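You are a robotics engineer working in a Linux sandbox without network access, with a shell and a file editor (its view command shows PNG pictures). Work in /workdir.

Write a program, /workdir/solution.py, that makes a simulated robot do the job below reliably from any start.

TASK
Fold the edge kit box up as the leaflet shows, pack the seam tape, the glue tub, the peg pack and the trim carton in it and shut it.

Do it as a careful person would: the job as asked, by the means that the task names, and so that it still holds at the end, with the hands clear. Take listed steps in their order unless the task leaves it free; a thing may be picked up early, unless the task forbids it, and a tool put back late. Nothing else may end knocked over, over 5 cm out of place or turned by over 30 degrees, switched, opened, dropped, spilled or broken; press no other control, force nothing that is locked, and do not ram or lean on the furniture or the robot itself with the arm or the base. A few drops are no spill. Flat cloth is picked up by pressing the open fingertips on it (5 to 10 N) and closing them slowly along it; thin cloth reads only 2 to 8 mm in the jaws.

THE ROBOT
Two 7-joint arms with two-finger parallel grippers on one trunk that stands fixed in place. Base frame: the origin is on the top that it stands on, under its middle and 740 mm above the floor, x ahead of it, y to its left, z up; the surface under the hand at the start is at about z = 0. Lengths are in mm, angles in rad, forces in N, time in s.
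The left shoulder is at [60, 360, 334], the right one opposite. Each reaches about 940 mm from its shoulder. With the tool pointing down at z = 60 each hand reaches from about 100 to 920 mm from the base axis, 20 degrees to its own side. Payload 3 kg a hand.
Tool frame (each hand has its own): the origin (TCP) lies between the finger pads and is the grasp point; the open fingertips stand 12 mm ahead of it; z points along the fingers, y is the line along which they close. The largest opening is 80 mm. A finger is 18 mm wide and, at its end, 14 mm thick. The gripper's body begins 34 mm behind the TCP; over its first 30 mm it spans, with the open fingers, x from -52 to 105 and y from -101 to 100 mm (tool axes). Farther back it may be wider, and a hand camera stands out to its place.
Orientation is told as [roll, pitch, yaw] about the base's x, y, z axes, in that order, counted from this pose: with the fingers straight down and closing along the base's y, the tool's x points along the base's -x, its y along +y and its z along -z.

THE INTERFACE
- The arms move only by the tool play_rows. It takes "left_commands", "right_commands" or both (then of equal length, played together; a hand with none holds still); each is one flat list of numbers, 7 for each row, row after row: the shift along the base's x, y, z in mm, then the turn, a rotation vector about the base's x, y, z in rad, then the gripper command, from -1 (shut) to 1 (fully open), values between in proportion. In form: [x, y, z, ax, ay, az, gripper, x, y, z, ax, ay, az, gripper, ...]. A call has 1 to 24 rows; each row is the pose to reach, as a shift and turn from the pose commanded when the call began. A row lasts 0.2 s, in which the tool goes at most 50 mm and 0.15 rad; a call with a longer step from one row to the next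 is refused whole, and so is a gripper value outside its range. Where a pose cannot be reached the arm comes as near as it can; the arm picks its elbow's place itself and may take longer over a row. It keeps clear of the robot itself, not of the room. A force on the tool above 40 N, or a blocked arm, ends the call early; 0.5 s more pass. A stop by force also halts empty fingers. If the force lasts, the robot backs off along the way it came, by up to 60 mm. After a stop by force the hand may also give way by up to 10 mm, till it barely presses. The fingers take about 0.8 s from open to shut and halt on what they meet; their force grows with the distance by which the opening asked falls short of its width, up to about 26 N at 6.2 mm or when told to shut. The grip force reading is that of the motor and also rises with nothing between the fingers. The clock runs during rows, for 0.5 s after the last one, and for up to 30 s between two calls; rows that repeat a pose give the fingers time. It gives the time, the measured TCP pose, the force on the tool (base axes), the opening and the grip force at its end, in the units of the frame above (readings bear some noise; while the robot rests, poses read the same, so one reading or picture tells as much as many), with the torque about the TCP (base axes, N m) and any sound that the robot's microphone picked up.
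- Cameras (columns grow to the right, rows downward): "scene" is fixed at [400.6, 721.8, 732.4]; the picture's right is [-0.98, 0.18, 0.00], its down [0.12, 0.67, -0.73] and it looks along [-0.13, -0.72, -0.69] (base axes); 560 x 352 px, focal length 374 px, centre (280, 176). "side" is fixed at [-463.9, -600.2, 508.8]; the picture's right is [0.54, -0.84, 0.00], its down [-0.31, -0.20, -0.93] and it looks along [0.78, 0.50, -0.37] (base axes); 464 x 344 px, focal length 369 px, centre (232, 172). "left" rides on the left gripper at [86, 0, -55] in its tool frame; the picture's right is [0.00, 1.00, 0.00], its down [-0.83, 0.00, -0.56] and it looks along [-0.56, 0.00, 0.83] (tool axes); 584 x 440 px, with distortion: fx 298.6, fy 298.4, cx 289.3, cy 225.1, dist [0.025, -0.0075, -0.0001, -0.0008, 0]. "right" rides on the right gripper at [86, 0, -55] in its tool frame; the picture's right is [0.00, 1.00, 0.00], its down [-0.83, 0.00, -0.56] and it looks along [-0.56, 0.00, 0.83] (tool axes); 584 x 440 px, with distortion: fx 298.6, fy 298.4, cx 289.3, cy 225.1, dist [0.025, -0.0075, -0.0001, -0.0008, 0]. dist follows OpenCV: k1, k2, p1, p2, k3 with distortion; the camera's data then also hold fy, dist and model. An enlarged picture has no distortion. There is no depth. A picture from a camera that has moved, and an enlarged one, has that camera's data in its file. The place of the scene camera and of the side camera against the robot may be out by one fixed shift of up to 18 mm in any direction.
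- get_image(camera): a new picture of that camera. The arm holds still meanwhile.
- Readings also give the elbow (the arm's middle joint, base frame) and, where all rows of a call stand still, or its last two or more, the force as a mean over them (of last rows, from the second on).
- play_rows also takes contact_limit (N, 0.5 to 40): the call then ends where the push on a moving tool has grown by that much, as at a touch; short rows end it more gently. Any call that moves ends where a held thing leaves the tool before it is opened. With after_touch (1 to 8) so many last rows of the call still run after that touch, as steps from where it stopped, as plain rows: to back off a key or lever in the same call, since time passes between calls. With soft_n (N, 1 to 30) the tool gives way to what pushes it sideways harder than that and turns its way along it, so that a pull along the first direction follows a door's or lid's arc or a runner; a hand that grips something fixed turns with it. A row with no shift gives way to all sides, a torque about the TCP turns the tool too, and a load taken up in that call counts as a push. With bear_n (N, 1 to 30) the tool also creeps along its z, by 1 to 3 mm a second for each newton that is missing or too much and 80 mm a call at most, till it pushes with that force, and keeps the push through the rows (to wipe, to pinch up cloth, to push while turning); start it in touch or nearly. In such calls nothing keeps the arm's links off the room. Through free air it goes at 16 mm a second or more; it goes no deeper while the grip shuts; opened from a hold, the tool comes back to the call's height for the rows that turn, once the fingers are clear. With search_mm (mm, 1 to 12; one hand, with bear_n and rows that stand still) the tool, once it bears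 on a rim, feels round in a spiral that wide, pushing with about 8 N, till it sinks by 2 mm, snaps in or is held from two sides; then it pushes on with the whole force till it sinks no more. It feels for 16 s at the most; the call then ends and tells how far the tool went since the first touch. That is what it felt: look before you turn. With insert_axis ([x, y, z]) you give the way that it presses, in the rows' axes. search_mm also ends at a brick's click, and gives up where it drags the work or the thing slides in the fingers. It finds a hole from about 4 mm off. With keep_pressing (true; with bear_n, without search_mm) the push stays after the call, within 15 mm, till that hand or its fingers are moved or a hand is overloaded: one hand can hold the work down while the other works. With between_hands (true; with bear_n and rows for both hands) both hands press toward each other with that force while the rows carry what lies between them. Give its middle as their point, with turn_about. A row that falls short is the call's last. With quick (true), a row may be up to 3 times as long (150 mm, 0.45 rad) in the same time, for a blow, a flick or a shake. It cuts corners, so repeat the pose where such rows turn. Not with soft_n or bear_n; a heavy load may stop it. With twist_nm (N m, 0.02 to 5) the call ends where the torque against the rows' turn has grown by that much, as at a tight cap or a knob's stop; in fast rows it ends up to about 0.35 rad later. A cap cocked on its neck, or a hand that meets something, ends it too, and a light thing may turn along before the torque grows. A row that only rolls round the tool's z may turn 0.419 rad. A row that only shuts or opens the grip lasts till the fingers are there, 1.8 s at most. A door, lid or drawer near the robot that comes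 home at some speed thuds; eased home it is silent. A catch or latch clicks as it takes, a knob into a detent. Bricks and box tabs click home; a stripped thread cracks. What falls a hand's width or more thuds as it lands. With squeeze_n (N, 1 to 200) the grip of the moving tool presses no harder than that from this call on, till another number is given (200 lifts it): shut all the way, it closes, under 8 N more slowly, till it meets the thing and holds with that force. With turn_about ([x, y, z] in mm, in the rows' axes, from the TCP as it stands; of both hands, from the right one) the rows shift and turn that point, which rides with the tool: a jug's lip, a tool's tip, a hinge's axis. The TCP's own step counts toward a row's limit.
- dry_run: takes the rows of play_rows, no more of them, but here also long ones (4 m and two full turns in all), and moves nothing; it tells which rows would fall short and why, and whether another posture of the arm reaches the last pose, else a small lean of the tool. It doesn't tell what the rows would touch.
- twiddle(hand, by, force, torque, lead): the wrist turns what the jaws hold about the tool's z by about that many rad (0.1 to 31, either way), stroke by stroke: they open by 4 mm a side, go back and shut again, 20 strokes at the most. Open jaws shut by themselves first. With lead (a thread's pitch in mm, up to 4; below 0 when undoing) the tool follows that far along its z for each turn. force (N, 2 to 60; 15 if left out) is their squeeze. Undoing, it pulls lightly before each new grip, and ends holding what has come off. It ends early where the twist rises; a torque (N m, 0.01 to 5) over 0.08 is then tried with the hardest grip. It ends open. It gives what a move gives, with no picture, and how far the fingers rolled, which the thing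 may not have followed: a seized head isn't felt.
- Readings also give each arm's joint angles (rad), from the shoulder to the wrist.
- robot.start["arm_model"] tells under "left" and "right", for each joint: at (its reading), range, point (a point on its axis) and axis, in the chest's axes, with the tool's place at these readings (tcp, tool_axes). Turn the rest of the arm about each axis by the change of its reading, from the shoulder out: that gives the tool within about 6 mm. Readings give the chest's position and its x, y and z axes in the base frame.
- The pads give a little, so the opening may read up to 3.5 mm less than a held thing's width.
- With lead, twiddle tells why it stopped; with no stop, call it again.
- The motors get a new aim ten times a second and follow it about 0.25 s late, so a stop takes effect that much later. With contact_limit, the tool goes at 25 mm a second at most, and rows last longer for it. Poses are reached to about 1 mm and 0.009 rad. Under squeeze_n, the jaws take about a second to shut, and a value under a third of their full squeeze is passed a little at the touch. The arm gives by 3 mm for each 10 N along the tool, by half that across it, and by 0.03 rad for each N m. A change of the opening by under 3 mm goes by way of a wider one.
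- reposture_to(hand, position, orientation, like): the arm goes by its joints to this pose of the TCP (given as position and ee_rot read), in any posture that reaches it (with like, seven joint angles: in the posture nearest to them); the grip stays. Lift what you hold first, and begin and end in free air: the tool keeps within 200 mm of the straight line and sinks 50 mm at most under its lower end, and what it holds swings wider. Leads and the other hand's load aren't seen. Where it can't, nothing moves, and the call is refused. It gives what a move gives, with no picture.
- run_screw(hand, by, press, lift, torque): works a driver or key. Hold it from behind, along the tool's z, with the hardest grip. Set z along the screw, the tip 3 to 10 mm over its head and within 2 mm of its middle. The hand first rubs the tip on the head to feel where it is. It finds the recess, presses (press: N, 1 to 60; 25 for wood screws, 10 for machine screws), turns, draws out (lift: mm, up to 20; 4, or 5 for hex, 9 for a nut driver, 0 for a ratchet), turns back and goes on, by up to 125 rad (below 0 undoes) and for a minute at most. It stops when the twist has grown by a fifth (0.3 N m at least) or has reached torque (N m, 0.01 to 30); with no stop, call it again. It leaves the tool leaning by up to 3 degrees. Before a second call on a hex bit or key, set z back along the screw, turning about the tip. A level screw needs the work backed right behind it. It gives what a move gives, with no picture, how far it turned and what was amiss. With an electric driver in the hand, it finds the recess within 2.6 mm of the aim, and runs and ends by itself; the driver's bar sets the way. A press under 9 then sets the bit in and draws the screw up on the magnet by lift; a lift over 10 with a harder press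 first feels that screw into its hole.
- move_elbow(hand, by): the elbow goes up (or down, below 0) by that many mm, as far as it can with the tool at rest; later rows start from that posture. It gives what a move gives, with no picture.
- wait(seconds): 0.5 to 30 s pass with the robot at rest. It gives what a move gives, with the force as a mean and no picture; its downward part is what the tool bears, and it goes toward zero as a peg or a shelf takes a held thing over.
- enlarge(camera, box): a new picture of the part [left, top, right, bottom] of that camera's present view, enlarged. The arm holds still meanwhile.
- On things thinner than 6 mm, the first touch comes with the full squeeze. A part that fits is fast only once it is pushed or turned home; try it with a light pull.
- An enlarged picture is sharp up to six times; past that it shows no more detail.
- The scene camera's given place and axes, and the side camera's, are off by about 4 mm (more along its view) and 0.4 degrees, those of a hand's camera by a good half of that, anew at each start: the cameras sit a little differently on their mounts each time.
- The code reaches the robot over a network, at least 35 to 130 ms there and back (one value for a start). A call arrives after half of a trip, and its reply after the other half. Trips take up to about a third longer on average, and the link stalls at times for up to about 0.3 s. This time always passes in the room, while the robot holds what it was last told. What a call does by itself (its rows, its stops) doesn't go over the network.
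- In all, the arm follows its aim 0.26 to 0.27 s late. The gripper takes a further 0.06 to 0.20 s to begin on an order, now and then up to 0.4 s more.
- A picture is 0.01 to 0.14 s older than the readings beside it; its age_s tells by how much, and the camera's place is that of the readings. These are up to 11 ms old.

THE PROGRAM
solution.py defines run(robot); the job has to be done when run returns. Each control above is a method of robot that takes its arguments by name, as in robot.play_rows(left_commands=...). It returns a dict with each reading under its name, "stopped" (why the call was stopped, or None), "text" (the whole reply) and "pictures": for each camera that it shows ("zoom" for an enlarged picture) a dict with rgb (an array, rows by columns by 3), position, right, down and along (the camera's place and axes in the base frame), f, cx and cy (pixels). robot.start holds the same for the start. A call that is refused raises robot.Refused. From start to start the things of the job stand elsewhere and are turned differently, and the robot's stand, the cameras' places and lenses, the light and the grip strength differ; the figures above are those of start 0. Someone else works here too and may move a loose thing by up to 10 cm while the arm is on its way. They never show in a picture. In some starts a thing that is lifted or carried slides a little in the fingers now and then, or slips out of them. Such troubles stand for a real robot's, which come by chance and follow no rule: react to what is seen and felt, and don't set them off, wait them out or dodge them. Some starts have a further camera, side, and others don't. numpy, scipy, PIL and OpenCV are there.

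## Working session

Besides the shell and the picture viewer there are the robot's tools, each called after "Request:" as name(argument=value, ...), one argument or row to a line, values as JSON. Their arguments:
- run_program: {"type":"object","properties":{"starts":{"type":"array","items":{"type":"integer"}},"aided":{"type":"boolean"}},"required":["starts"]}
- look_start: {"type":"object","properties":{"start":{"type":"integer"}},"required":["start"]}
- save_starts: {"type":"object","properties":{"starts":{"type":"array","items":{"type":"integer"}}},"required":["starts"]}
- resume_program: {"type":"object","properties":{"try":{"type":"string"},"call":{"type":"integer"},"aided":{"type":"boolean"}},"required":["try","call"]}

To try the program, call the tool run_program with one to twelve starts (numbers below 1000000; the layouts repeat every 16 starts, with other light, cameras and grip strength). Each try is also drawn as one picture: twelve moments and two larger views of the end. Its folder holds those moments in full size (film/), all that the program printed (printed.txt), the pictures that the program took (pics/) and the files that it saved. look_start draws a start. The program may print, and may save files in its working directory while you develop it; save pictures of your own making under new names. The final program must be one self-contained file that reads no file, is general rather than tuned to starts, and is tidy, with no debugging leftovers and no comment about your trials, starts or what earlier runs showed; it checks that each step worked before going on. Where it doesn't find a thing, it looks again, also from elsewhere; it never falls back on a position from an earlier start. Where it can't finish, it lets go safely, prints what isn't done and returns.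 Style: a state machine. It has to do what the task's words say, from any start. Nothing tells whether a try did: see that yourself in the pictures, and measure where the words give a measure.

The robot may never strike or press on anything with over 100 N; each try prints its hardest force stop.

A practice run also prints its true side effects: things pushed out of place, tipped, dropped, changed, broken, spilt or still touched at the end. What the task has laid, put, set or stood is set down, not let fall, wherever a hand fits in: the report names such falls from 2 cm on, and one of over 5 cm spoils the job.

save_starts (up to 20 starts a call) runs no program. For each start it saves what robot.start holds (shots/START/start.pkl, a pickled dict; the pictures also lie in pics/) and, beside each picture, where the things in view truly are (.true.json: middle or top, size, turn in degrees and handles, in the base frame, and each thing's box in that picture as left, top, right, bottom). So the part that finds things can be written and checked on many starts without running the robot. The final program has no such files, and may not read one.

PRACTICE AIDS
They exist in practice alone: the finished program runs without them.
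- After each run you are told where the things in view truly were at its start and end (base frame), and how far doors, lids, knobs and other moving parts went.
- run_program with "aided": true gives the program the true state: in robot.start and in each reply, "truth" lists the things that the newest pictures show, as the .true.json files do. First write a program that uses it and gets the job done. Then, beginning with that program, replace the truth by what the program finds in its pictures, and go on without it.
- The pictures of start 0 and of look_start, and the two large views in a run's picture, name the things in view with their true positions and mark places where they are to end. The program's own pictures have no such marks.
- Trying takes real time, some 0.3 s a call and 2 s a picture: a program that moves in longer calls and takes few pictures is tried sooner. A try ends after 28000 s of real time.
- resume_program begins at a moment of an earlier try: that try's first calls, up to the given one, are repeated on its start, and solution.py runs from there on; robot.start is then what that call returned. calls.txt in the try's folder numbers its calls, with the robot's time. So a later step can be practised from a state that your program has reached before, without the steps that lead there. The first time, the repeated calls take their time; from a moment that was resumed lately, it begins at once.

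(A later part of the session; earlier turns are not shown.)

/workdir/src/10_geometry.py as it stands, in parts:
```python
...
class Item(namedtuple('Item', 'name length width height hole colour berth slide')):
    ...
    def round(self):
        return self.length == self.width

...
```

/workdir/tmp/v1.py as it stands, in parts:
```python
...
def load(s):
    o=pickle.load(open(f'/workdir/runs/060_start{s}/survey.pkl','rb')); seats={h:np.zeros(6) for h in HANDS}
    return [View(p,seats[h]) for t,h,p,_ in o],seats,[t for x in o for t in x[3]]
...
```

```bash
cd /workdir && cat dev.py G.sh; cat fake2.py; cat tmp/sweep.py; cat tmp/sub.py
```

```text
# ================================================================ development logging (not part of the final program)
import pickle, time, sys, base64, zlib, traceback
np.set_printoptions(precision=1, suppress=True, linewidth=220)
D_ = dict(n=0, t=0.0, known={}, things={}, t0=time.time(), box=None, job=None, pics=[], cpu=0.0, tilt=0, notes=[])
LOG_ = open('log.txt', 'w')
RENAME_ = {'lid flap': 'flap', 'left lid wing': 'left wing', 'right lid wing': 'right wing'}
RESUME_ = None
STOP_AT_ = None


def log(*a):
    print(*a, file=LOG_, flush=True)


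def ab_(n):
    return 'LID' if n == 'lid' else 'FL' if n == 'flap' else ''.join(w[0] for w in n.split()).upper()


def v_(v, d=1):
    return '(' + ','.join(f'{x:.{d}f}' for x in v) + ')'


def fr_(f):
    return f'({f.o[0]:.1f},{f.o[1]:.1f},{f.yaw:.1f})'


def remember_(reply):
    truth = reply.get('truth') or []
    changed = {}
    for x in truth:
        if 'now' in x:
            n = RENAME_.get(x['name'][13:], x['name'][13:])
            if abs(D_['known'].get(n, 0) - x['now']) >= 1:
                changed[n] = x['now']
            D_['known'][n] = x['now']
        elif 'centre' in x:
            D_['things'][x['name']] = x
    b = [x for x in truth if x['name'] == 'edge kit box']
    if b:
        box = Frame(*b[0]['centre'][:2], b[0]['yaw'])
        D_['tilt'] = b[0]['tilt']
        C = {'right side': (111, 0), 'left side': (-111, 0), 'front wall': (0, -106), 'back wall': (0, 106), 'lid': (0, 207),
             'wall top': (0, -134), 'flap': (0, 303.4)}
        T = panel_frames(D_['known'])
        a, w = [(0, 0)], [b[0]['centre'][:2]]
        for x in truth:
            n = RENAME_.get(x['name'][13:], x['name'][13:])
            if n in C:
                a.append((T[n][0] @ [*C[n], 1.5] + T[n][1])[:2]); w.append(x['centre'][:2])
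        if len(a) > 3:
            a, w = np.array(a, float), np.array(w, float)
            a0, w0 = a - a.mean(0), w - w.mean(0)
            yaw = math.degrees(math.atan2((a0[:, 0] * w0[:, 1] - a0[:, 1] * w0[:, 0]).sum(), (a0 * w0).sum()))
            box = Frame(*(w.mean(0) - turn_z(yaw)[:2, :2] @ a.mean(0)), yaw)
        D_['box'] = box
    return changed


HB_ = {'body': ((0, 0, -67), (20, 102, 33)), 'mid': ((0, 0, -72), (31, 55, 28)), 'small': ((-40, 0, -61), (12, 18, 19)),
       'cam': ((90, 0, -62), (15, 18, 18)), 'brk': ((50, 0, -76), (30, 8, 12))}


def hand_sdf_(P, pose):
    L = (P - pose.p) @ pose.R
    o = {}
    for n, (c, h) in HB_.items():
        q = np.abs(L - c) - h
        o[n] = (np.linalg.norm(np.maximum(q, 0), axis=1) + np.minimum(q.max(1), 0)).min()
    o['wrist'] = (np.linalg.norm(L - np.c_[np.zeros((len(L), 2)), np.clip(L[:, 2], -225, -135)], axis=1) - 46).min()
    n = min(o, key=o.get)
    return o[n], n


def hp_():
    o = []
    for c, h in HB_.values():
        G = np.array(np.meshgrid(*[np.linspace(-v, v, max(2, int(v / 6) + 1)) for v in h])).reshape(3, -1).T
        o.append(G[(np.abs(np.abs(G) - h) < 1e-6).sum(1) >= 2] + c)
    o.append([(46 * math.cos(a), 46 * math.sin(a), z) for a in np.arange(0, 6.28, 0.4) for z in range(-260, -100, 25)])
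    return np.vstack(o)


HP_ = hp_()


def where_():
    f, names = sys._getframe(2), []
    while f:
        c = f.f_code
        s = f.f_locals.get('self')
        if isinstance(s, (Folder, Packer, Bench, Job)) and c.co_name not in ('run',) and not c.co_name.endswith('_'):
            names.append(f'{c.co_name}:{f.f_lineno - c.co_firstlineno}')
        f = f.f_back
    return '<'.join(names[:2])


plain_call_ = Arms.call


def call_(self, control, **arguments):
    at = where_()
    try:
        reply = plain_call_(self, control, **arguments)
    except Trouble as e:
        log(D_['n'], at, 'REFUSED', str(e)[:300])
        raise
    D_['n'] += 1
    D_['t'] = reply.get('clock', D_['t'])
    changed = remember_(reply)
    angles = ' '.join(f'{ab_(k)}={v:.0f}' for k, v in changed.items())
    if control == 'dry_run':
        log(D_['n'], at, 'dry', [(k, str(v)[:160]) for k, v in reply.items() if 'short' in k])
    elif control == 'get_image':
        D_['pics'].append((D_['n'], arguments['camera']))
        if angles:
            log(D_['n'], at, 'img |', angles)
    else:
        X = D_['box'] or (D_['job'].bench.box if D_['job'] else None) or BASE
        in_base = 'lower' in at and 'pack' not in at or any(w in at for w in ('take', 'park', 'fetch', 'tour', 'set_down'))
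        F = BASE if in_base else X
        s, poses = '', {}
        for h in HANDS:
            R = Rotation.from_euler('xyz', reply[h + '_ee_rot']).as_matrix() @ TOOL_DOWN
            poses[h] = Pose(np.array(reply[h + '_position'], float), R)
            force = np.array(reply.get(h + '_mean force', reply[h + '_force']), float)
            if h + '_commands' in arguments or arguments.get('hand') == h or np.linalg.norm(force) > 1.8:
                s += f' {h[0].upper()}{v_(F.local(poses[h].p + 12 * R[:, 2]))}'
                s += f' F{v_(force @ F.Q)}' if np.linalg.norm(force) > 1.0 else ''
                s += f' w{reply[h + "_grip_width"]:.1f}'
        for h, o in (HANDS, HANDS[::-1]):
            d, n = hand_sdf_(HP_ @ poses[o].R.T + poses[o].p, poses[h])
            if d < 10:
                s += f' !{h}.{n}-hand {d:.0f}'
        text, stop = reply['text'], reply['stopped']
        notes = [m for m in re.findall(r'heard: [^\n]*|out of reach[^\n]{0,80}|leant on[^\n]{0,60}', text)]
        if stop:
            notes.append('touch' if 'as much as was asked' in stop else 'STOP ' + stop[:150])
        b = D_['box']
        log(D_['n'], f't{D_["t"]:.0f}', at, control if control != 'play_rows' else '', s, '|', angles,
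            (fr_(b) + (f' tilt{D_["tilt"]}' if D_['tilt'] else '')) if b and not in_base else '', *notes)
    return reply


Arms.call = call_
plain_find_ = Bench.find_box
plain_fit_ = fit_box


def fit_box(*a, **k):
    D_['fit'] = plain_fit_(*a, **k)
    return D_['fit']


def compare_(bench, tag):
    T, f = D_['box'], D_['fit']
    s = f'  FIT {tag} {fr_(f.box)} n{f.matched} {f.share:.2f}'
    if T:
        s += f' err{v_([*T.local(f.box.o)[:2], f.box.yaw - T.yaw])}'
    s += ' ' + ' '.join(f'{ab_(k)}={v:.0f}/{D_["known"].get(k, 0):.0f}' for k, v in f.folds.items() if k not in bench.locked)
    log(s)


def find_box_(self, views):
    before = dict(box=(*self.box.o[:2], self.box.yaw), folds=dict(self.folds), hoped=dict(self.hoped), locked=set(self.locked),
                  seats={h: s.copy() for h, s in self.seats.items()}, pics=D_['pics'][-len(views):], known=dict(D_['known']),
                  true=D_['box'] and (*D_['box'].o[:2], D_['box'].yaw), at=where_())
    t = time.process_time()
    ok = plain_find_(self, views)
    compare_(self, f'{"ok" if ok else "FAILED"} {time.process_time() - t:.1f}s')
    D_.setdefault('looks', []).append(before)
    pickle.dump(D_['looks'], open('looks.pkl', 'wb'))
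    return ok


Bench.find_box = find_box_
plain_fit_item_ = fit_item


def fit_item(view, item, near, foot=0.0, **k):
    score, place = plain_fit_item_(view, item, near, foot, **k)
    x = D_['things'].get(item.name)
    s = f'  SPOT {item.name} {score:.2f} {fr_(place)} moved{v_((place.o - near.o)[:2])}'
    if x:
        s += f' err{v_(place.o[:2] - x["centre"][:2])} {0 if item.round else wrap(place.yaw - x["yaw"], 0, 180):.0f} z{x["foot_top_z"]} tilt{x["tilt"]}'
    if foot:
        s += f' inbox{v_(D_["job"].bench.box.local(place.o)[:2])}'
    log(s, 'pic', D_['pics'][-1:])
    return score, place


def snapshot_(job):
    b, p = job.bench, job.packer
    fr = lambda f: f and (*map(float, f.o[:2]), float(f.yaw))
    return dict(n=D_['n'], t=D_['t'], state=job.state, box=fr(b.box), folds={k: float(v) for k, v in b.folds.items()},
                hoped={k: float(v) for k, v in b.hoped.items()},
                locked=sorted(b.locked), places={i.name: fr(f) for i, f in b.places.items()},
                bare=None if b.bare is None else np.packbits(b.bare).tobytes(), leaflet=fr(b.leaflet),
                wall=b.wall and float(b.wall), seats={h: s.tolist() for h, s in b.seats.items()},
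                packed=[i.name for i in p.packed], known=dict(D_['known']), tours=b.tours)


def restore_(job, s):
    b, p, I = job.bench, job.packer, {i.name: i for i in ITEMS}
    job.state, b.box, b.folds, b.hoped, b.locked = s['state'], Frame(*s['box']), s['folds'], s['hoped'], set(s['locked'])
    b.places = {I[n]: Frame(*f) for n, f in s['places'].items()}
    b.bare = np.unpackbits(np.frombuffer(s['bare'], np.uint8))[:TABLE.shape[0] * TABLE.shape[1]].reshape(TABLE.shape).copy()
    b.leaflet, b.wall, b.tours = Frame(*s['leaflet']), s['wall'], s['tours']
    b.seats = {h: np.array(v) for h, v in s['seats'].items()}
    p.packed = [I[n] for n in s['packed']]
    D_['known'].update(s['known'])
    D_['n'] += s['n']


class Quit_(Exception):
    pass


def run(robot):
    if RESUME_:
        robot.start = robot.wait(seconds=0.5)
        D_['n'] += 1
    job = D_['job'] = Job(robot)
    remember_(robot.start)
    if RESUME_:
        restore_(job, pickle.loads(zlib.decompress(base64.b64decode(RESUME_))))
    snaps = []

    def wrapped(name, state):
        def step_():
            if name == STOP_AT_:
                raise Quit_
            snaps.append(snapshot_(job))
            pickle.dump(snaps, open('snaps.pkl', 'wb'))
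            log(f'=== {name} | call {D_["n"]} t{D_["t"]:.0f} real {time.time() - D_["t0"]:.0f}')
            try:
                state()
            except Trouble as e:
                log(f'*** TROUBLE in {name}: {e}')
                raise
            if name == 'find everything':
                compare_(job.bench, 'survey')
                log('  leaflet', fr_(job.bench.leaflet), 'wall', job.bench.wall, *[f'{i.name}{fr_(f)}' for i, f in job.bench.places.items()])
        return step_

    job.states = {name: wrapped(name, state) for name, state in job.states.items()}
    plain_recover = job.recover

    def recover_():
        try:
            plain_recover()
        except Trouble as e:
            log(f'*** TROUBLE in recovery: {e}')
            raise

    job.recover = recover_
    try:
        job.run()
    except Quit_:
        pass
    except Exception:
        log('*** CRASH', traceback.format_exc())
        print(traceback.format_exc()[-600:])
    log(f'=== END state={job.state} call {D_["n"]} t{D_["t"]:.0f} real {time.time() - D_["t0"]:.0f}')
#!/bin/bash
# ./G.sh run start [before] [after] : context around troubles
grep -n -B${3:-8} -A${4:-1} '^\*\*\*\|REFUSED' runs/$1_start$2/log.txt | cut -d- -f2- | sed -e 's/ F([-0-1]\{1,2\}\.[0-9],[-0-1]\{1,2\}\.[0-9],[-0-1]\{1,2\}\.[0-9])//g' | cut -c1-${W:-250}
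"""Kinematic dry run of the whole program: python errors, reach, arm gaps, clearances."""
import sys,glob,json,re,math,pickle,os
import numpy as np
sys.path.insert(0,'/workdir')
import armsim
from fake import Fake,HANDS as H2,R0
from kin import ARM
from scipy.spatial.transform import Rotation as Rot
os.makedirs('/workdir/tmp/fk',exist_ok=True); os.chdir('/workdir/tmp/fk')
parts=sorted(glob.glob('/workdir/src/[1-7]*.py'))
src=''.join((open(p).read() if '30_' in p or '70_' in p else open(p).read().replace('raise Trouble(','fake_warn(')) for p in parts)+open('/workdir/dev.py').read()
open('fk_src.py','w').write(src)
WARN=[]
def fake_warn(m):
    if re.search('between the fingers|missed|close up|not in their slots',m): return
    print('   WARN',m)
    if 'no room' in m or 'no hand' in m: raise Trouble(m)
exec(compile(src,'/workdir/tmp/fk/fk_src.py','exec'))
def truth(n):
    T={}
    for f in glob.glob(f'/workdir/shots/{n}/pics/*.true.json'):
        d=json.load(open(f))
        for x in d if isinstance(d,list) else d['things']: T[x['name']]=x
    return T
class Fake2(Fake):
    def __init__(s,n):
        super().__init__(n); s.T=truth(n); s.marks={}; s.start['truth']=[]
    def mark(s,key,d,limit,what=''):
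        if d<limit:
            k=(re.sub(r':\d+','',s.at)+'|'+D_['job'].state,key)
            if k not in s.marks or d<s.marks[k][0]: s.marks[k]=(d,what,s.at)
    def note(s):
        if s.at.startswith('tour:4'): return
        g=armsim.gap(s.q['left'],s.q['right']); s.mark('arms',g[0],-19,'/'.join(g[1:]))
        P={h:Pose(*ARM[h].fk(s.q[h])[:2]) for h in H2}
        lf=s.T['box leaflet']; LF=Frame(*lf['centre'][:2],wrap(lf['yaw']+90,0,180))
        for h,o in(H2,H2[::-1]):
            pts=HP_@P[h].R.T+P[h].p
            if np.linalg.norm(P[h].p-P[o].p)<330:
                d,n=hand_sdf_(pts,P[o]); s.mark('hands',d,8,f'{o}.{n}')
            pts=np.vstack([pts,[P[h].p+P[h].R@(x,y*(s.w[h]/2+t),z) for x in(-9,9) for y in(-1,1) for t,z in((12,12),(26,-20))]])
            x,y,z=LF.local(pts).T
            d=np.maximum(np.maximum(np.abs(y)-210,(np.abs(x)-96*(1-z/265))*0.94),z-265).min(); s.mark('leaflet',d,12,h)
            s.mark('wall',s.wall-pts[:,0].max(),5,h)
            for c,r,hh in ROBOT_FEET: s.mark('feet',np.maximum(np.linalg.norm(pts[:,:2]-c,axis=1)-r,pts[:,2]-hh).min(),3,h+str(c))
            for n,(a,b,r) in armsim.capsules(h,s.q[h]).items():
                s.mark('mast-arm',armsim.segd(a,b,np.array([0,0.,100]),np.array([-160,0.,700]))-r-16,5,h+'.'+n)
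                if n in('fore','bulge','l6','l67','elbow'):
                    x,y,z=LF.local(np.linspace(a,b,5)).T
                    s.mark('leaflet-arm',np.maximum(np.maximum(np.abs(y)-210,(np.abs(x)-96*(1-z/265))*0.94),z-265).min()-r,8,h+'.'+n)
            job=D_['job']
            if job and job.bench.box is not None:
                for it,pl in job.bench.places.items():
                    if it in job.packer.packed or re.search('take|lower|set_down|park|fetch|release|pack|slide',s.at): continue
                    L=pl.local(pts); q=np.abs(L-(0,0,it.height/2))-(it.length/2,it.width/2,it.height/2)
                    s.mark('item',np.linalg.norm(np.maximum(q,0),axis=1).min(),10,h+' '+it.name)
    def play_rows(s,**kw):
        s.at=where_(); touch=re.match('hold_down|lift_edge|carry_blank|lock_front|lower:4',s.at)
        for h in H2:
            c=kw.get(h+'_commands')
            if c:
                c=np.array(c).reshape(-1,7); Rs=Rot.from_rotvec(np.vstack([np.zeros(3),c[:,3:6]]))
                assert (Rs[1:]*Rs[:-1].inv()).magnitude().max()<=0.15, s.at
        if 'contact_limit' in kw and not touch: kw.pop('contact_limit')
        s.err=0; o=super().play_rows(**kw); s.mark('reach',-s.err,-1)
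        if o['stopped']: o['stopped']='changed by as much as was asked'
        return o
    def reposture_to(s,**kw): s.at=where_(); return super().reposture_to(**kw)
    def dry_run(s,**kw):
        (k,c),=kw.items(); h=k.split('_')[0]; c=np.array(c).reshape(-1,7); q=s.q[h].copy(); p0,Ra=s.p[h],s.R[h]; o={'text':''}
        for row in c:
            p1=s.p[h]+row[:3]; Rb=Rot.from_rotvec(row[3:6]).as_matrix()@s.R[h]; w=Rot.from_matrix(Rb@Ra.T).as_rotvec()
            for u in np.linspace(0,1,9)[1:]: q,e=armsim.track(h,q,p0+u*(p1-p0),Rot.from_rotvec(u*w).as_matrix()@Ra)
            if e>1.5: o[h+' hand would fall short']=e
            p0,Ra=p1,Rb
        return o
    def get_image(s,camera): return {'pictures':{camera:None}}
def survey(self):
    self.tour(); r=self.arms.robot; T=r.T; b=T['edge kit box']; self.box=Frame(*b['centre'][:2],b['yaw'])
    lf=T['box leaflet']; self.leaflet=Frame(*lf['centre'][:2],wrap(lf['yaw']+90,0,180)); self.wall=r.wall
    for it in ITEMS: self.places[it]=Frame(*T[it.name]['centre'][:2],0 if it.round else wrap(T[it.name]['yaw'],0,180))
    P=TABLE.places(); bare=(P[...,0]<r.wall)&(P[...,1]<600)
    bolt=[x for n,x in T.items() if n not in[i.name for i in ITEMS] and 'edge kit' not in n and 'leaflet' not in n and 'size' in x]
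    ob=[Frame(*x['centre'][:2],x['yaw']).point([(*p,0) for p in rectangle(-x['size'][0]/2,x['size'][0]/2,-x['size'][1]/2,x['size'][1]/2)]) for x in bolt]
    if r.show: print([(x['name'],x['centre'],x['size'],x['yaw']) for x in bolt])
    edge=min([x['centre'][1]-85 for x in bolt if x['centre'][1]<-300 and x['size'][0]*x['size'][1]>40000] or [-860]); bare&=P[...,1]>edge
    ob+=[self.leaflet.point([(*p,0) for p in LEAFLET])]+[Frame(60,y).point([(*p,0) for p in circle(85)]) for y in(360,-360)]
    self.bare=np.uint8(bare)&(1-TABLE.grow(TABLE.draw(*ob),8))
    D_['fit']=Fit(self.box,{},0,0)
def find_box(self,views): self.folds={**self.folds,**self.hoped}; self.hoped={}; return True
Bench.survey=survey; Bench.find_box=find_box; Bench.view=lambda self,h:None; Packer.spot=lambda self,*a:True; Bench.find_items=lambda *a:None
if __name__=='__main__':
    STOP_AT_=os.environ.get('STOP')
    for n in map(int,sys.argv[1:]):
        r=Fake2(n); r.wall=664 if n in(4,8,10) else 712; r.show=os.environ.get('SHOW'); D_['job']=None; print('## layout',n); run(r)
        job=D_['job']; print('   t',round(r.t),*[f'{i.name}{fr_(f)}' for i,f in job.bench.places.items()])
        for (at,key),(d,what,full) in r.marks.items(): print(f'   {key} {d:.0f} {what} @ {full} |{at.split("|")[1]}')
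import sys,os; sys.path.insert(0,'/workdir')
exec(open('/workdir/fake2.py').read().split("if __name__")[0])
LFS={n:(lambda lf:Frame(*lf['centre'][:2],wrap(lf['yaw']+90,0,180)))(truth(n)['box leaflet']) for n in range(16)}
for a in sys.argv[1:]: exec(a)
LOW=[]; M={}
def note(s):
    P={h:Pose(*ARM[h].fk(s.q[h])[:2]) for h in H2}; st=D_['job'].state; key=re.sub(r':\d+','',s.at).split('<')[0]
    if st.startswith(('find','clear','pack')): return
    def m(k,v,w): M[st,k]=min(M.get((st,k),(999,)),(round(v),w,s.at))
    g=armsim.gap(s.q['left'],s.q['right']); m('arms',g[0],'/'.join(g[1:])); m('reach',-s.err,str({h:s.q[h].round(2).tolist() for h in H2}))
    for h,o in(H2,H2[::-1]):
        pts=HP_@P[h].R.T+P[h].p
        if np.linalg.norm(P[h].p-P[o].p)<330: m('hands',*hand_sdf_(pts,P[o]))
        pts=np.vstack([pts,[P[h].p+P[h].R@(x,y*(s.w[h]/2+t),z) for x in(-9,9) for y in(-1,1) for t,z in((12,12),(26,-20))]])
        LOW.extend(pts[pts[:,2]<32][:,:2])
        for n,LF in LFS.items():
            x,y,z=LF.local(pts).T; m('leaflet',np.maximum(np.maximum(np.abs(y)-210,(np.abs(x)-96*(1-z/265))*0.94),z-265).min(),f'{h} {n}')
            for c,(a,b,r) in armsim.capsules(h,s.q[h]).items() if n in(0,1,10,11,8) else ():
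                if c in('fore','bulge','l6','l67'):
                    x,y,z=LF.local(np.linspace(a,b,5)).T; m('leaflet-arm',np.maximum(np.maximum(np.abs(y)-210,(np.abs(x)-96*(1-z/265))*0.94),z-265).min()-r,f'{h}.{c} {n}')
    b=D_['job'].bench; pts=np.vstack(plates(b.box,b.folds)); 
    if st!='fold up the left side' or 'bring' not in s.at:
        LOW.extend(pts[pts[:,2]<32][:,:2])
        for n,LF in LFS.items():
            x,y,z=LF.local(pts).T; m('box-leaflet',np.maximum(np.abs(y)-210,np.abs(x)-96*(1-z/265)).min(),n)
        for c,r,hh in ROBOT_FEET: m('box-feet',np.linalg.norm(pts[:,:2]-c,axis=1).min()-r,c)
Fake2.note=note; Packer.clear_table=lambda s:s.bench.look(); Packer.pack=lambda s,i:None
r=Fake2(int(os.environ.get('N',1))); r.wall=705; r.show=0; run(r)
lim={'arms':-5,'reach':-1,'hands':10,'leaflet':15,'leaflet-arm':10,'box-leaflet':15,'box-feet':15}
for (st,k),v in M.items():
    if v[0]<lim[k]: print(st.ljust(30),k,*v)
print(cv2.approxPolyDP(cv2.convexHull(np.float32(LOW)),4,True)[:,0].round().tolist())
def sub(p,*pairs):
    p='/workdir/'+p; s=open(p).read()
    for a,b in pairs:
        assert s.count(a)==1,(p,a,s.count(a)); s=s.replace(a,b)
    open(p,'w').write(s)
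```

```bash
cd /workdir && ls runs | tail -8; ls runs/061_start1; grep -n "=== \|\*\*\*" runs/061_start1/log.txt; sed -n '/=== fold up the left side/,/=== fold up the right side/p' runs/061_start1/log.txt | cut -c1-230 | head -75
```

```text
060_start5
060_start7
061_start0
061_start1
061_start10
061_start3
061_start6
061_start8
calls.txt
film
film.png
log.txt
looks.pkl
pics
printed.txt
snaps.pkl
solution.py
1:=== find everything | call 0 t0 real 0
10:=== clear the table | call 14 t17 real 23
68:=== fold up the left side | call 72 t141 real 146
100:*** TROUBLE in fold up the left side: stopped in row 10 (right hand): the force on the tool passed its limit at 40 N (the readings are from after the stop); the commanded pose is now the measured one
110:=== fold up the left side | call 115 t221 real 244
123:=== fold up the right side | call 128 t256 real 283
155:=== turn in the right front ear | call 161 t325 real 366
167:*** TROUBLE in turn in the right front ear: the finger missed the right ear
177:=== turn in the right front ear | call 183 t373 real 440
189:*** TROUBLE in turn in the right front ear: the finger missed the right ear
195:=== END state=turn in the right front ear call 200 t411 real 490
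=== fold up the left side | call 72 t141 real 146
73 t145 carry_blank:3<bring:11   L(343.8,521.0,317.8) w80.2 R(0.3,-82.2,114.7) w79.5 |  (245.9,-174.9,19.1)
  FIT ok 0.1s (244.7,-175.4,19.2) n155 0.99 err(-1.3,-0.1,0.0) 
76 t148 carry_blank:6<bring:11   R(-1.1,-81.7,13.2) w79.5 |  (245.9,-174.9,19.1)
77 t149 carry_blank:6<bring:11   R(-0.8,-83.1,12.1) w79.5 |  (245.9,-174.9,19.1)
78 t149 carry_blank:6<bring:11   R(-2.0,-82.9,13.0) w79.5 |  (245.9,-174.9,19.1)
79 t152 carry_blank:7<bring:11   R(-1.1,-82.6,6.7) F(-0.6,1.0,0.5) w79.4 |  (245.2,-175.0,19.0) touch
80 t153 carry_blank:8<bring:11   R(-1.1,-82.4,6.4) F(-0.4,-0.2,2.9) w79.4 |  (245.4,-175.0,18.9)
81 t156 carry_blank:9<bring:11   R(0.1,-81.5,5.8) F(-0.3,0.7,4.0) w57.3 |  (245.6,-175.9,18.9)
82 t156 carry_blank:14<bring:11   R(0.2,-81.5,6.5) w57.2 |  (245.2,-176.2,19.0)
83 t161 carry_blank:15<bring:11   R(0.3,-81.3,6.0) F(-0.7,0.1,-1.0) w57.2 |  (269.6,-49.3,0.2)
84 t162 carry_blank:16<bring:11   R(0.3,-81.2,5.9) F(0.8,-3.1,7.8) w57.2 |  (269.4,-49.0,0.4)
85 t164 carry_blank:17<bring:11   R(0.7,-81.4,6.1) w79.9 |  (268.7,-48.7,0.2)
86 t166 look:2<carry_blank:19   R(-0.1,-81.1,108.6) w80.0 |  (268.7,-48.7,0.2)
87 t169 look:2<carry_blank:19   L(42.3,217.9,248.8) w80.2 R(41.4,-121.5,246.6) w80.0 |  (268.7,-48.5,0.2)
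88 t170 look:2<carry_blank:19 reposture_to  R(41.3,-121.4,247.9) w80.0 |  (268.7,-48.5,0.2)
  FIT ok 0.1s (268.8,-49.0,0.2) n422 1.00 err(0.0,-0.5,0.0) 
91 t175 crease:4<fold_side:4   L(44.2,44.7,84.1) w0.2 R(-154.4,-19.8,69.9) w80.0 |  (268.8,-48.5,0.2)
92 t177 hold_down:2<crease:5   L(44.8,45.3,13.7) F(-1.1,-0.7,-0.7) w0.2 |  (268.8,-48.5,0.2)
93 t179 hold_down:3<crease:5   L(44.9,45.2,7.0) F(-1.7,0.5,0.2) w0.2 |  (268.8,-48.5,0.2) touch
94 t180 hold_down:5<crease:5   L(45.0,45.3,4.5) F(-5.0,3.4,19.1) w0.2 |  (268.8,-48.5,0.2)
95 t184 lift_edge:8<crease:8   L(44.9,45.6,4.5) F(-6.5,4.0,23.6) w0.2 R(-153.2,-19.0,8.0) F(-0.6,-0.9,0.9) w80.0 |  (269.0,-48.8,0.2)
96 t185 lift_edge:9<crease:8   L(44.9,45.6,4.5) F(-5.2,3.4,23.3) w0.2 R(-150.6,-19.2,1.4) w80.0 |  (269.0,-48.8,0.2)
97 t186 lift_edge:9<crease:8   L(44.9,45.6,4.5) F(-6.3,3.6,24.1) w0.2 R(-151.1,-19.2,1.8) w80.0 |  (269.0,-48.8,0.2)
98 t187 lift_edge:9<crease:8   L(45.0,45.6,4.5) F(-6.0,4.2,23.4) w0.2 R(-151.7,-20.0,1.6) w80.0 |  (269.0,-48.8,0.2)
99 t189 lift_edge:10<crease:8   L(45.0,45.4,4.5) F(-5.6,2.6,24.1) w0.2 R(-146.7,-19.8,1.4) F(-1.1,0.7,-0.2) w80.0 |  (269.2,-48.8,0.3) touch
100 t191 lift_edge:12<crease:8   L(44.9,45.5,4.8) F(-4.0,2.9,23.9) w0.2 R(-145.9,-19.8,1.2) F(-5.2,-0.6,0.4) w79.9 |  (269.8,-49.2,0.2)
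101 t194 lift_edge:14<crease:8   L(44.9,45.4,4.8) F(-0.7,1.1,24.9) w0.2 R(-144.3,-19.9,3.0) F(-6.4,-1.4,0.3) w79.8 | LS=4 (270.9,-49.3,0.5)
102 t195 lift_edge:17<crease:8   L(44.7,45.5,4.8) F(0.3,1.7,24.3) w0.2 R(-145.1,-19.8,3.7) F(-5.4,-3.0,0.0) w80.4 |  (271.8,-49.8,0.8)
103 t197 lift_edge:21<crease:8   L(44.9,45.8,4.6) F(2.8,1.6,22.9) w0.2 R(-143.6,-19.3,10.1) F(-7.4,-4.9,-2.9) w80.4 | LS=12 (272.9,-50.0,1.1)
104 t200 lift_edge:21<crease:8   L(44.5,45.7,4.4) F(4.0,1.7,25.0) w0.2 R(-137.3,-16.5,26.7) F(-7.8,-2.9,0.5) w80.4 | LS=32 (274.7,-50.8,1.9)
105 t203 crease:12<fold_side:4   L(44.5,45.8,5.9) F(-0.4,0.7,6.5) w0.2 R(-95.6,-12.7,48.3) F(0.4,1.1,1.3) w80.4 | LS=42 (275.9,-51.0,2.2) STOP stopped in row 10 (right hand): the force on the tool passed its limit at 40 N (the rea
*** TROUBLE in fold up the left side: stopped in row 10 (right hand): the force on the tool passed its limit at 40 N (the readings are from after the stop); the commanded pose is now the measured one
106 t206 let_go:7<recover:1   L(44.7,42.1,7.9) F(-0.1,-1.3,3.0) w11.7 |  (276.2,-47.9,2.5)
107 t208 let_go:8<recover:1   L(50.3,50.6,42.9) w12.0 |  (276.2,-47.9,2.5)
108 t209 let_go:7<recover:1   R(-96.5,-15.5,48.6) w80.4 |  (276.2,-47.9,2.5)
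109 t211 let_go:8<recover:1   R(-102.9,-14.9,89.0) w80.4 |  (276.1,-47.8,2.5)
110 t214 let_go:9<recover:1   L(50.1,49.6,188.7) w12.0 R(-102.4,-15.7,187.9) w80.4 |  (276.2,-47.9,2.5)
111 t218 look:2<recover:6   L(42.9,216.3,247.8) w80.1 R(28.0,-123.6,247.5) w80.4 |  (276.2,-47.8,2.5)
112 t219 look:2<recover:6 reposture_to  L(43.0,216.3,247.8) w80.1 |  (276.2,-47.8,2.5)
113 t221 look:2<recover:6 reposture_to  R(28.4,-123.4,247.8) F(0.4,0.9,0.4) w80.4 |  (276.2,-47.8,2.5)
  FIT ok 0.1s (275.9,-48.2,2.4) n410 1.00 err(-0.3,-0.3,-0.1) LS=45/41
=== fold up the left side | call 115 t221 real 244
116 t226 crease:4<fold_side:4   L(44.8,44.5,85.0) w0.1 R(-154.2,-20.4,69.9) w80.4 |  (276.1,-47.8,2.5)
117 t228 hold_down:2<crease:5   L(44.8,43.7,15.7) w0.1 |  (276.1,-47.8,2.5)
118 t230 hold_down:3<crease:5   L(44.5,43.7,7.2) F(-0.1,-0.8,1.1) w0.1 |  (276.1,-47.8,2.5) touch
119 t231 hold_down:5<crease:5   L(44.6,43.8,4.8) F(-4.9,3.8,20.1) w0.1 |  (276.2,-47.8,2.3)
120 t234 crease:11<fold_side:4   L(44.8,43.7,4.9) F(-5.0,4.1,24.0) w0.1 R(-143.0,-21.5,30.4) w80.4 |  (276.2,-47.8,2.3)
121 t238 crease:12<fold_side:4   L(44.3,43.2,4.5) F(-3.2,3.7,25.5) w0.1 R(-68.9,-19.9,26.2) F(-4.4,-0.8,3.4) w79.5 | LS=136 LFE=-2 LBE=-2 (277.7,-48.0,2.6)
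122 t244 crease:13<fold_side:4 wait  L(44.3,43.2,4.5) F(-2.9,3.2,25.3) w0.1 R(-68.6,-19.8,26.0) F(-4.0,-0.3,3.5) w79.6 | LFE=-3 LBE=-3 (277.8,-48.2,2.5)
123 t246 crease:14<fold_side:4   L(44.4,43.2,4.5) F(-2.7,2.4,26.2) w0.1 R(-121.6,-19.3,37.1) F(-0.6,-1.3,0.2) w80.1 | LS=80 LFE=-1 LBE=-1 (277.9,-48.3,2.7)
124 t249 look:2<crease:15   L(43.8,43.4,99.6) w0.1 R(-120.9,-20.1,107.2) F(-0.5,0.9,0.3) w80.1 |  (277.0,-48.0,2.6)
125 t254 look:2<crease:15   L(42.0,217.3,248.1) w79.9 R(27.0,-123.0,247.6) F(1.2,-0.3,0.3) w80.1 |  (277.0,-48.0,2.6)
126 t256 look:2<crease:15 reposture_to  R(27.5,-123.4,248.1) w80.1 |  (277.0,-48.0,2.6)
  FIT ok 0.1s (276.9,-48.5,2.6) n412 1.00 err(-0.1,-0.5,-0.0) LS=80/80
=== fold up the right side | call 128 t256 real 283
```

```bash
cd /workdir && for s in 0 10 8; do echo "## $s"; grep "dry" runs/061_start$s/log.txt | cut -d' ' -f4- | sed 's/[0-9]\+\.[0-9]*/N/g' | cut -c1-220 | sort | uniq -c | sort -rn | head -8; done; sed -n 1,200p armsim.py | head -60; cat kin.py | head -60
```

```text
## 0
      5 []
      2 [('left hand would fall short', "row 4, 5 (row 4: the arm would meet the robot's body; short by N mm and N rad; no clear posture reaches the last pose from here; it does with the tool turn")]
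      2 [('left hand would fall short', "row 4, 5 (row 4: the arm would meet the robot's body; short by N mm and N rad; another posture of the arm reaches the last pose)")]
      2 [('left hand would fall short', "row 3, 4 (row 3: the arm would meet the robot's body; short by N mm and N rad; no clear posture reaches the last pose from here; it does with the tool turn")]
## 10
      6 []
      1 [('left hand would fall short', 'row 2, 3, 4 (row 2: the arm would meet the other arm; short by N mm and N rad; no clear posture reaches the last pose from here; it does with the tool turn')]
## 8
      6 []
import numpy as np, math
from scipy.spatial.transform import Rotation as Rot
from kin import ARM
def track(h,q,p,R,W=np.ones(7),lam=1e-4,sub=1):
    A_=ARM[h]; lo=A_.rng[:,0]; hi=A_.rng[:,1]; q=q.copy()
    for k in range(30):
        x,Q,P,A=A_.fk(q); e=np.r_[(p-x)/1000,0.3*Rot.from_matrix(R@Q.T).as_rotvec()]
        if np.linalg.norm(e)<1e-4: break
        J=np.vstack([np.cross(A,x-P).T/1000,0.3*A.T]); w=W.copy()
        for _ in range(3):
            dq=w*(J.T@np.linalg.solve((J*w)@J.T+lam*np.eye(6),e)); bad=((q+dq<lo)|(q+dq>hi))&(w>0)
            if not bad.any(): break
            w[bad]=0
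        dq*=min(1,0.1/np.abs(dq).max()); q=np.clip(q+dq,lo,hi)
    return q,np.linalg.norm(e)*1000
def capsules(h,q):
    x,R,P,A=ARM[h].fk(q); S=P[1]; E=P[3]; u=A[2]*np.sign(A[2]@(E-S))
    Wc=P[5]+A[5]*((P[4]-P[5])@A[5]); f=A[4]*np.sign(A[4]@(Wc-E)); sd=A[5]*SIDE[h]; z=R[:,2]
    F=x-207*z
    return {'up':(S,S+230*u,62),'elbow':(E-55*A[3],E+55*A[3],60),'fore':(Wc-320*f,Wc-210*f,60),'bulge':(Wc-200*f+70*sd,Wc+85*sd,42),
     'l6':(Wc-20*sd,Wc+60*sd,52),'l67':(Wc,F,48),'l7':(F-50*z,x-125*z,45),'hand':(x-67*z-70*R[:,1],x-67*z+70*R[:,1],31),'cam':(x-62*z+90*R[:,0],x-76*z,15)}
SIDE={'left':-1,'right':1}
def segd(a,b,c,d):
    t=np.linspace(0,1,9)[:,None]; p=a+(b-a)*t; v=d-c; s=np.clip((p-c)@v/(v@v),0,1)[:,None]
    return np.linalg.norm(p-c-s*v,axis=1).min()
def gap(ql,qr,skip=('hand','cam')):
    L=capsules('left',ql); R=capsules('right',qr)
    return min((segd(*a[:2],*b[:2])-a[2]-b[2],n,m) for n,a in L.items() for m,b in R.items() if not(n in skip and m in skip))
import numpy as np, pickle, math
from scipy.spatial.transform import Rotation as Rot
def rod(k,a):
    K=np.array([[0,-k[2],k[1]],[k[2],0,-k[0]],[-k[1],k[0],0]])
    return np.eye(3)+math.sin(a)*K+(1-math.cos(a))*K@K
class Arm:
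    def __init__(s,start,h):
        m=start['arm_model'][h]; c=np.array([0,0,334.])
        s.at=np.array(m['at']); s.rng=np.array(m['range']); s.pt=np.array(m['point'])+c
        s.ax=np.array(m['axis']); s.ax/=np.linalg.norm(s.ax,axis=1)[:,None]
        s.tcp=np.array(m['tcp'])+c; s.Rt=np.array(m['tool_axes']).T
    def fk(s,q):
        R=np.eye(3); t=np.zeros(3); P=[];A=[];Ts=[]
        for i in range(7):
            P.append(R@s.pt[i]+t); A.append(R@s.ax[i])
            Q=rod(s.ax[i],q[i]-s.at[i]); t=t+R@(s.pt[i]-Q@s.pt[i]); R=R@Q; Ts.append((R,t))
        return R@s.tcp+t,R@s.Rt,np.array(P),np.array(A)
    def ik(s,p,R,q,margin=0.03,it=60,qref=None):
        q=q.copy(); lo=s.rng[:,0]+margin; hi=s.rng[:,1]-margin; mid=(lo+hi)/2
        for k in range(it):
            x,Q,P,A=s.fk(q)
            e=np.r_[(p-x)/300,Rot.from_matrix(R@Q.T).as_rotvec()]
            n=np.linalg.norm(e)
            if n<1e-3 and k>5: break
            if n>0.4: e*=0.4/n
            J=np.vstack([np.cross(A,x-P).T/300,A.T])
            w=np.ones(7)
            for _ in range(3):
                Jw=J*w; Ji=(Jw.T@np.linalg.inv(Jw@Jw.T+1e-4*np.eye(6)))*w[:,None]
                u=(q-mid)/(hi-mid); g=-0.05*u**5 if qref is None else 0.2*(qref-q)
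                dq=Ji@e+(np.eye(7)-Ji@J)@(g*w)
                bad=((q+dq<lo)|(q+dq>hi))&(w>0)
                if not bad.any(): break
                w[bad]=0
            q=np.clip(q+dq,lo,hi)
        x,Q,P,A=s.fk(q)
        return q,np.linalg.norm(p-x)+300*np.linalg.norm(Rot.from_matrix(R@Q.T).as_rotvec())
S=pickle.load(open('/workdir/shots/0/start.pkl','rb'))
ARM={h:Arm(S,h) for h in('left','right')}
```

View /workdir/shots/10/pics/000_scene.png

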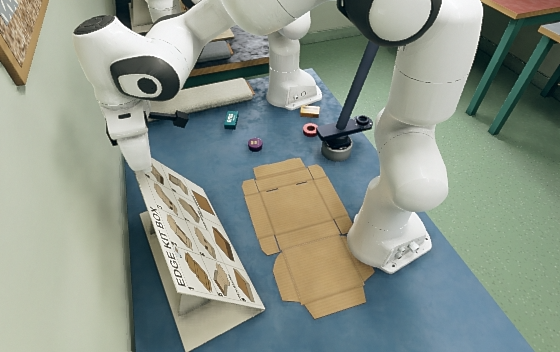

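```bash
cd /workdir && sed -n '/=== clear/,$p' runs/061_start10/log.txt | grep -v "tour\|look:\|reposture" | cut -c1-200 | sed -e 's/ F([-0-1]\{1,2\}\.[0-9],[-0-1]\{1,2\}\.[0-9],[-0-1]\{1,2\}\.[0-9])//g' | grep "dry\|SPOT\|take:1[0-9]\|\*\*\*\|STOP\|release" | head -50; python3 - <<'E'
import pickle
S=pickle.load(open('/workdir/shots/0/start.pkl','rb'))
print(S['arm_model']['right']['range'])
E
python3 - <<'E'
import json,glob
for n in range(16):
    T={}
    for f in glob.glob(f'/workdir/shots/{n}/pics/*.true.json'):
        d=json.load(open(f))
        for x in d if isinstance(d,list) else d['things']: T[x['name']]=x
    print(n,[(k.split()[0],[round(v) for v in T[k]['centre'][:2]],round(T[k]['yaw'])) for k in ('peg pack','trim carton')])
E
```

```text
17 reachable_grip:3<move_one:7 dry []
  SPOT glue tub 1.62 (253.0,-111.0,0.0) moved(1.0,-3.0) err(-1.0,-2.0) 0 z[0.0, 23.0] tilt0 pic [(19, 'right')]
22 t32 take:11<park:5   R(253.3,-111.4,7.4) w49.0 |  
23 t34 take:14<park:5   R(252.7,-110.4,39.1) w49.0 |  
26 t41 release:1<set_down:3   R(373.1,-347.2,31.7) w65.8 |  
  SPOT glue tub 1.38 (374.0,-338.0,0.0) moved(2.0,10.0) err(-1.0,-2.0) 0 z[0.0, 23.0] tilt0 pic [(28, 'right')]
34 reachable_grip:3<move_one:7 dry []
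  SPOT seam tape 1.84 (41.0,-122.0,0.0) moved(-3.0,-2.0) err(-2.0,-1.0) 0 z[0.0, 19.0] tilt0 pic [(36, 'right')]
39 t66 take:11<fetch:6   R(40.2,-121.8,14.8) F(-0.6,0.0,3.9) w54.3 |  
40 t67 take:14<fetch:6   R(39.8,-122.9,21.3) w38.6 |   STOP stopped in row 3 (right hand): the held thing left the tool; the commanded pose is now the measured one
41 t68 take:14<fetch:6   R(40.2,-123.6,45.8) w14.6 |  
*** TROUBLE in clear the table: the seam tape is not between the fingers
43 t72 release:1<put_aside:6   R(-164.7,-298.2,28.7) F(-1.3,1.4,14.4) w61.3 |  (214.8,172.2,-1.8)
68 reachable_grip:3<move_one:7 dry []
  SPOT seam tape 1.87 (62.0,-117.0,0.0) moved(-2.0,-1.0) err(-1.0,-1.0) 0 z[0.0, 19.0] tilt0 pic [(70, 'right')]
73 t122 take:11<fetch:6   R(61.2,-118.5,7.5) w55.3 |  
74 t124 take:14<fetch:6   R(62.1,-117.9,39.3) w55.3 |  
78 t133 release:1<set_down:3   R(251.9,-117.3,7.5) w70.3 |  
  SPOT seam tape 1.88 (251.0,-116.0,0.0) moved(-1.0,0.0) err(-1.0,-1.0) 0 z[0.0, 19.0] tilt0 pic [(80, 'right')]
85 reachable_grip:3<move_one:7 dry []
  SPOT seam tape 1.88 (251.0,-115.0,0.0) moved(0.0,1.0) err(-1.0,0.0) 0 z[0.0, 19.0] tilt0 pic [(87, 'right')]
90 t155 take:11<park:5   R(251.6,-114.5,7.6) w55.3 |  
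91 t157 take:14<park:5   R(251.3,-114.6,39.4) w55.3 |  
94 t164 release:1<set_down:3   R(451.6,-344.3,29.0) w70.3 |  
  SPOT seam tape 1.54 (456.0,-342.0,0.0) moved(4.0,2.0) err(-1.0,-1.0) 0 z[0.0, 19.0] tilt0 pic [(96, 'right')]
102 reachable_grip:3<move_one:7 dry []
  SPOT peg pack 1.79 (297.0,-270.0,67.0) moved(1.0,-2.0) err(-1.0,-1.0) 0 z[0.0, 22.0] tilt0 pic [(104, 'right')]
107 t189 take:11<fetch:6   R(296.3,-271.6,7.2) w39.9 |  
108 t190 take:14<fetch:6   R(296.2,-271.5,39.4) w39.9 |  
112 t198 release:1<set_down:3   R(343.9,-232.9,7.7) w56.0 |  
  SPOT peg pack 1.80 (344.0,-231.0,67.0) moved(0.0,1.0) err(-1.0,-1.0) 0 z[0.0, 22.0] tilt0 pic [(114, 'right')]
119 reachable_grip:3<move_one:7 dry []
  SPOT peg pack 1.81 (344.0,-232.0,68.0) moved(0.0,-1.0) err(-1.0,-2.0) 1 z[0.0, 22.0] tilt0 pic [(121, 'right')]
124 t219 take:11<park:5   R(343.5,-231.7,6.9) w39.6 |  
125 t221 take:14<park:5   R(342.7,-232.1,38.4) w39.6 |  
129 t230 release:1<set_down:3   R(535.1,-327.3,6.4) w55.5 |  
  SPOT peg pack 1.47 (534.0,-327.0,-90.0) moved(-2.0,1.0) err(-1.0,-2.0) 0 z[0.0, 22.0] tilt0 pic [(131, 'right')]
139 reachable_grip:3<move_one:7 dry [('left hand would fall short', 'row 2, 3, 4 (row 2: the arm would meet the other arm; short by 34.0 mm and 0.0 rad; no clear posture reaches the last pose from her
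*** TROUBLE in clear the table: no hand reaches the trim carton
[[-2.86234, 2.86234], [-1.72788, 1.72788], [-2.86234, 2.86234], [0.10472, 3.03687], [-2.86234, 2.86234], [-0.57596, 3.12414], [-3.64774, 2.07694]]
0 [('peg', [83, -235], 92), ('trim', [406, -227], 148)]
1 [('peg', [412, -487], 135), ('trim', [255, -629], 100)]
2 [('peg', [410, -301], -171), ('trim', [230, -270], -180)]
3 [('peg', [88, -177], -46), ('trim', [286, -130], 150)]
4 [('peg', [264, -192], -54), ('trim', [110, -186], -32)]
5 [('peg', [491, -75], -17), ('trim', [363, -182], -42)]
6 [('peg', [79, -573], -171), ('trim', [317, -471], -146)]
7 [('peg', [118, -54], 159), ('trim', [212, -17], 72)]
8 [('peg', [213, -150], 180), ('trim', [59, -200], -179)]
9 [('peg', [301, -153], 79), ('trim', [148, -3], 108)]
10 [('peg', [298, -269], -113), ('trim', [3, -223], 152)]
11 [('peg', [321, -193], -77), ('trim', [433, -158], -101)]
12 [('peg', [296, -269], 31), ('trim', [390, -175], -171)]
13 [('peg', [468, -205], 139), ('trim', [295, -225], -98)]
14 [('peg', [297, -173], -134), ('trim', [427, -149], 99)]
15 [('peg', [398, -298], 68), ('trim', [288, -187], -101)]
```

```bash
cd /workdir && cat tmp/v9.py; ls runs/060_start0 runs/061_start0/pics | head -30
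```

```text
exec(open('/workdir/tmp/v1.py').read().split("if __name__")[0])
from PIL import Image
ims=[]
for s in (0,2,7,10,14,1):
    V,seats,tr=load(s)
    fit=fit_box(V,*align_box(V,search_box(V,{}),{})[1:],seats=list(seats.values()))
    bare=bare_table(V,fit.box,{})
    o=pickle.load(open(f'/workdir/runs/060_start{s}/survey.pkl','rb'))
    rgb=np.array([sample(x[2]['rgb'].astype(np.float32),v.project(TABLE.places())) for x,v in zip(o,V)])
    ok=rgb.sum(-1)>0; m=np.where(ok[...,None],rgb,np.nan); m=np.nan_to_num(np.nanmedian(m,0))
    m=m*np.where(bare[...,None]>0,1,(1.5,0.7,0.7))
    ims.append(np.clip(m,0,255).astype(np.uint8)[::-1,::-1])
    print(s,[(t['name'],t['centre'],t['size'],t['yaw']) for t in {t['name']:t for t in tr}.values() if 'size' in t and 'centre' in t and not any(w in t['name'] for w in('edge kit','leaflet','seam tape','glue tub','peg pack','trim carton'))])
Image.fromarray(np.vstack([np.hstack(ims[i:i+2]) for i in(0,2,4)])).resize((1524,1266)).save('/workdir/tmp/v.png')
runs/060_start0:
calls.txt
film
film.png
log.txt
pics
printed.txt
solution.py
survey.pkl

runs/061_start0/pics:
000_left.json
000_left.png
000_right.json
000_right.png
000_scene.json
000_scene.png
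000_side.json
000_side.png
004_left.json
004_left.png
005_right.json
005_right.png
007_left.json
007_left.png
008_right.json
008_right.png
011_left.json
011_left.png
012_right.json
```

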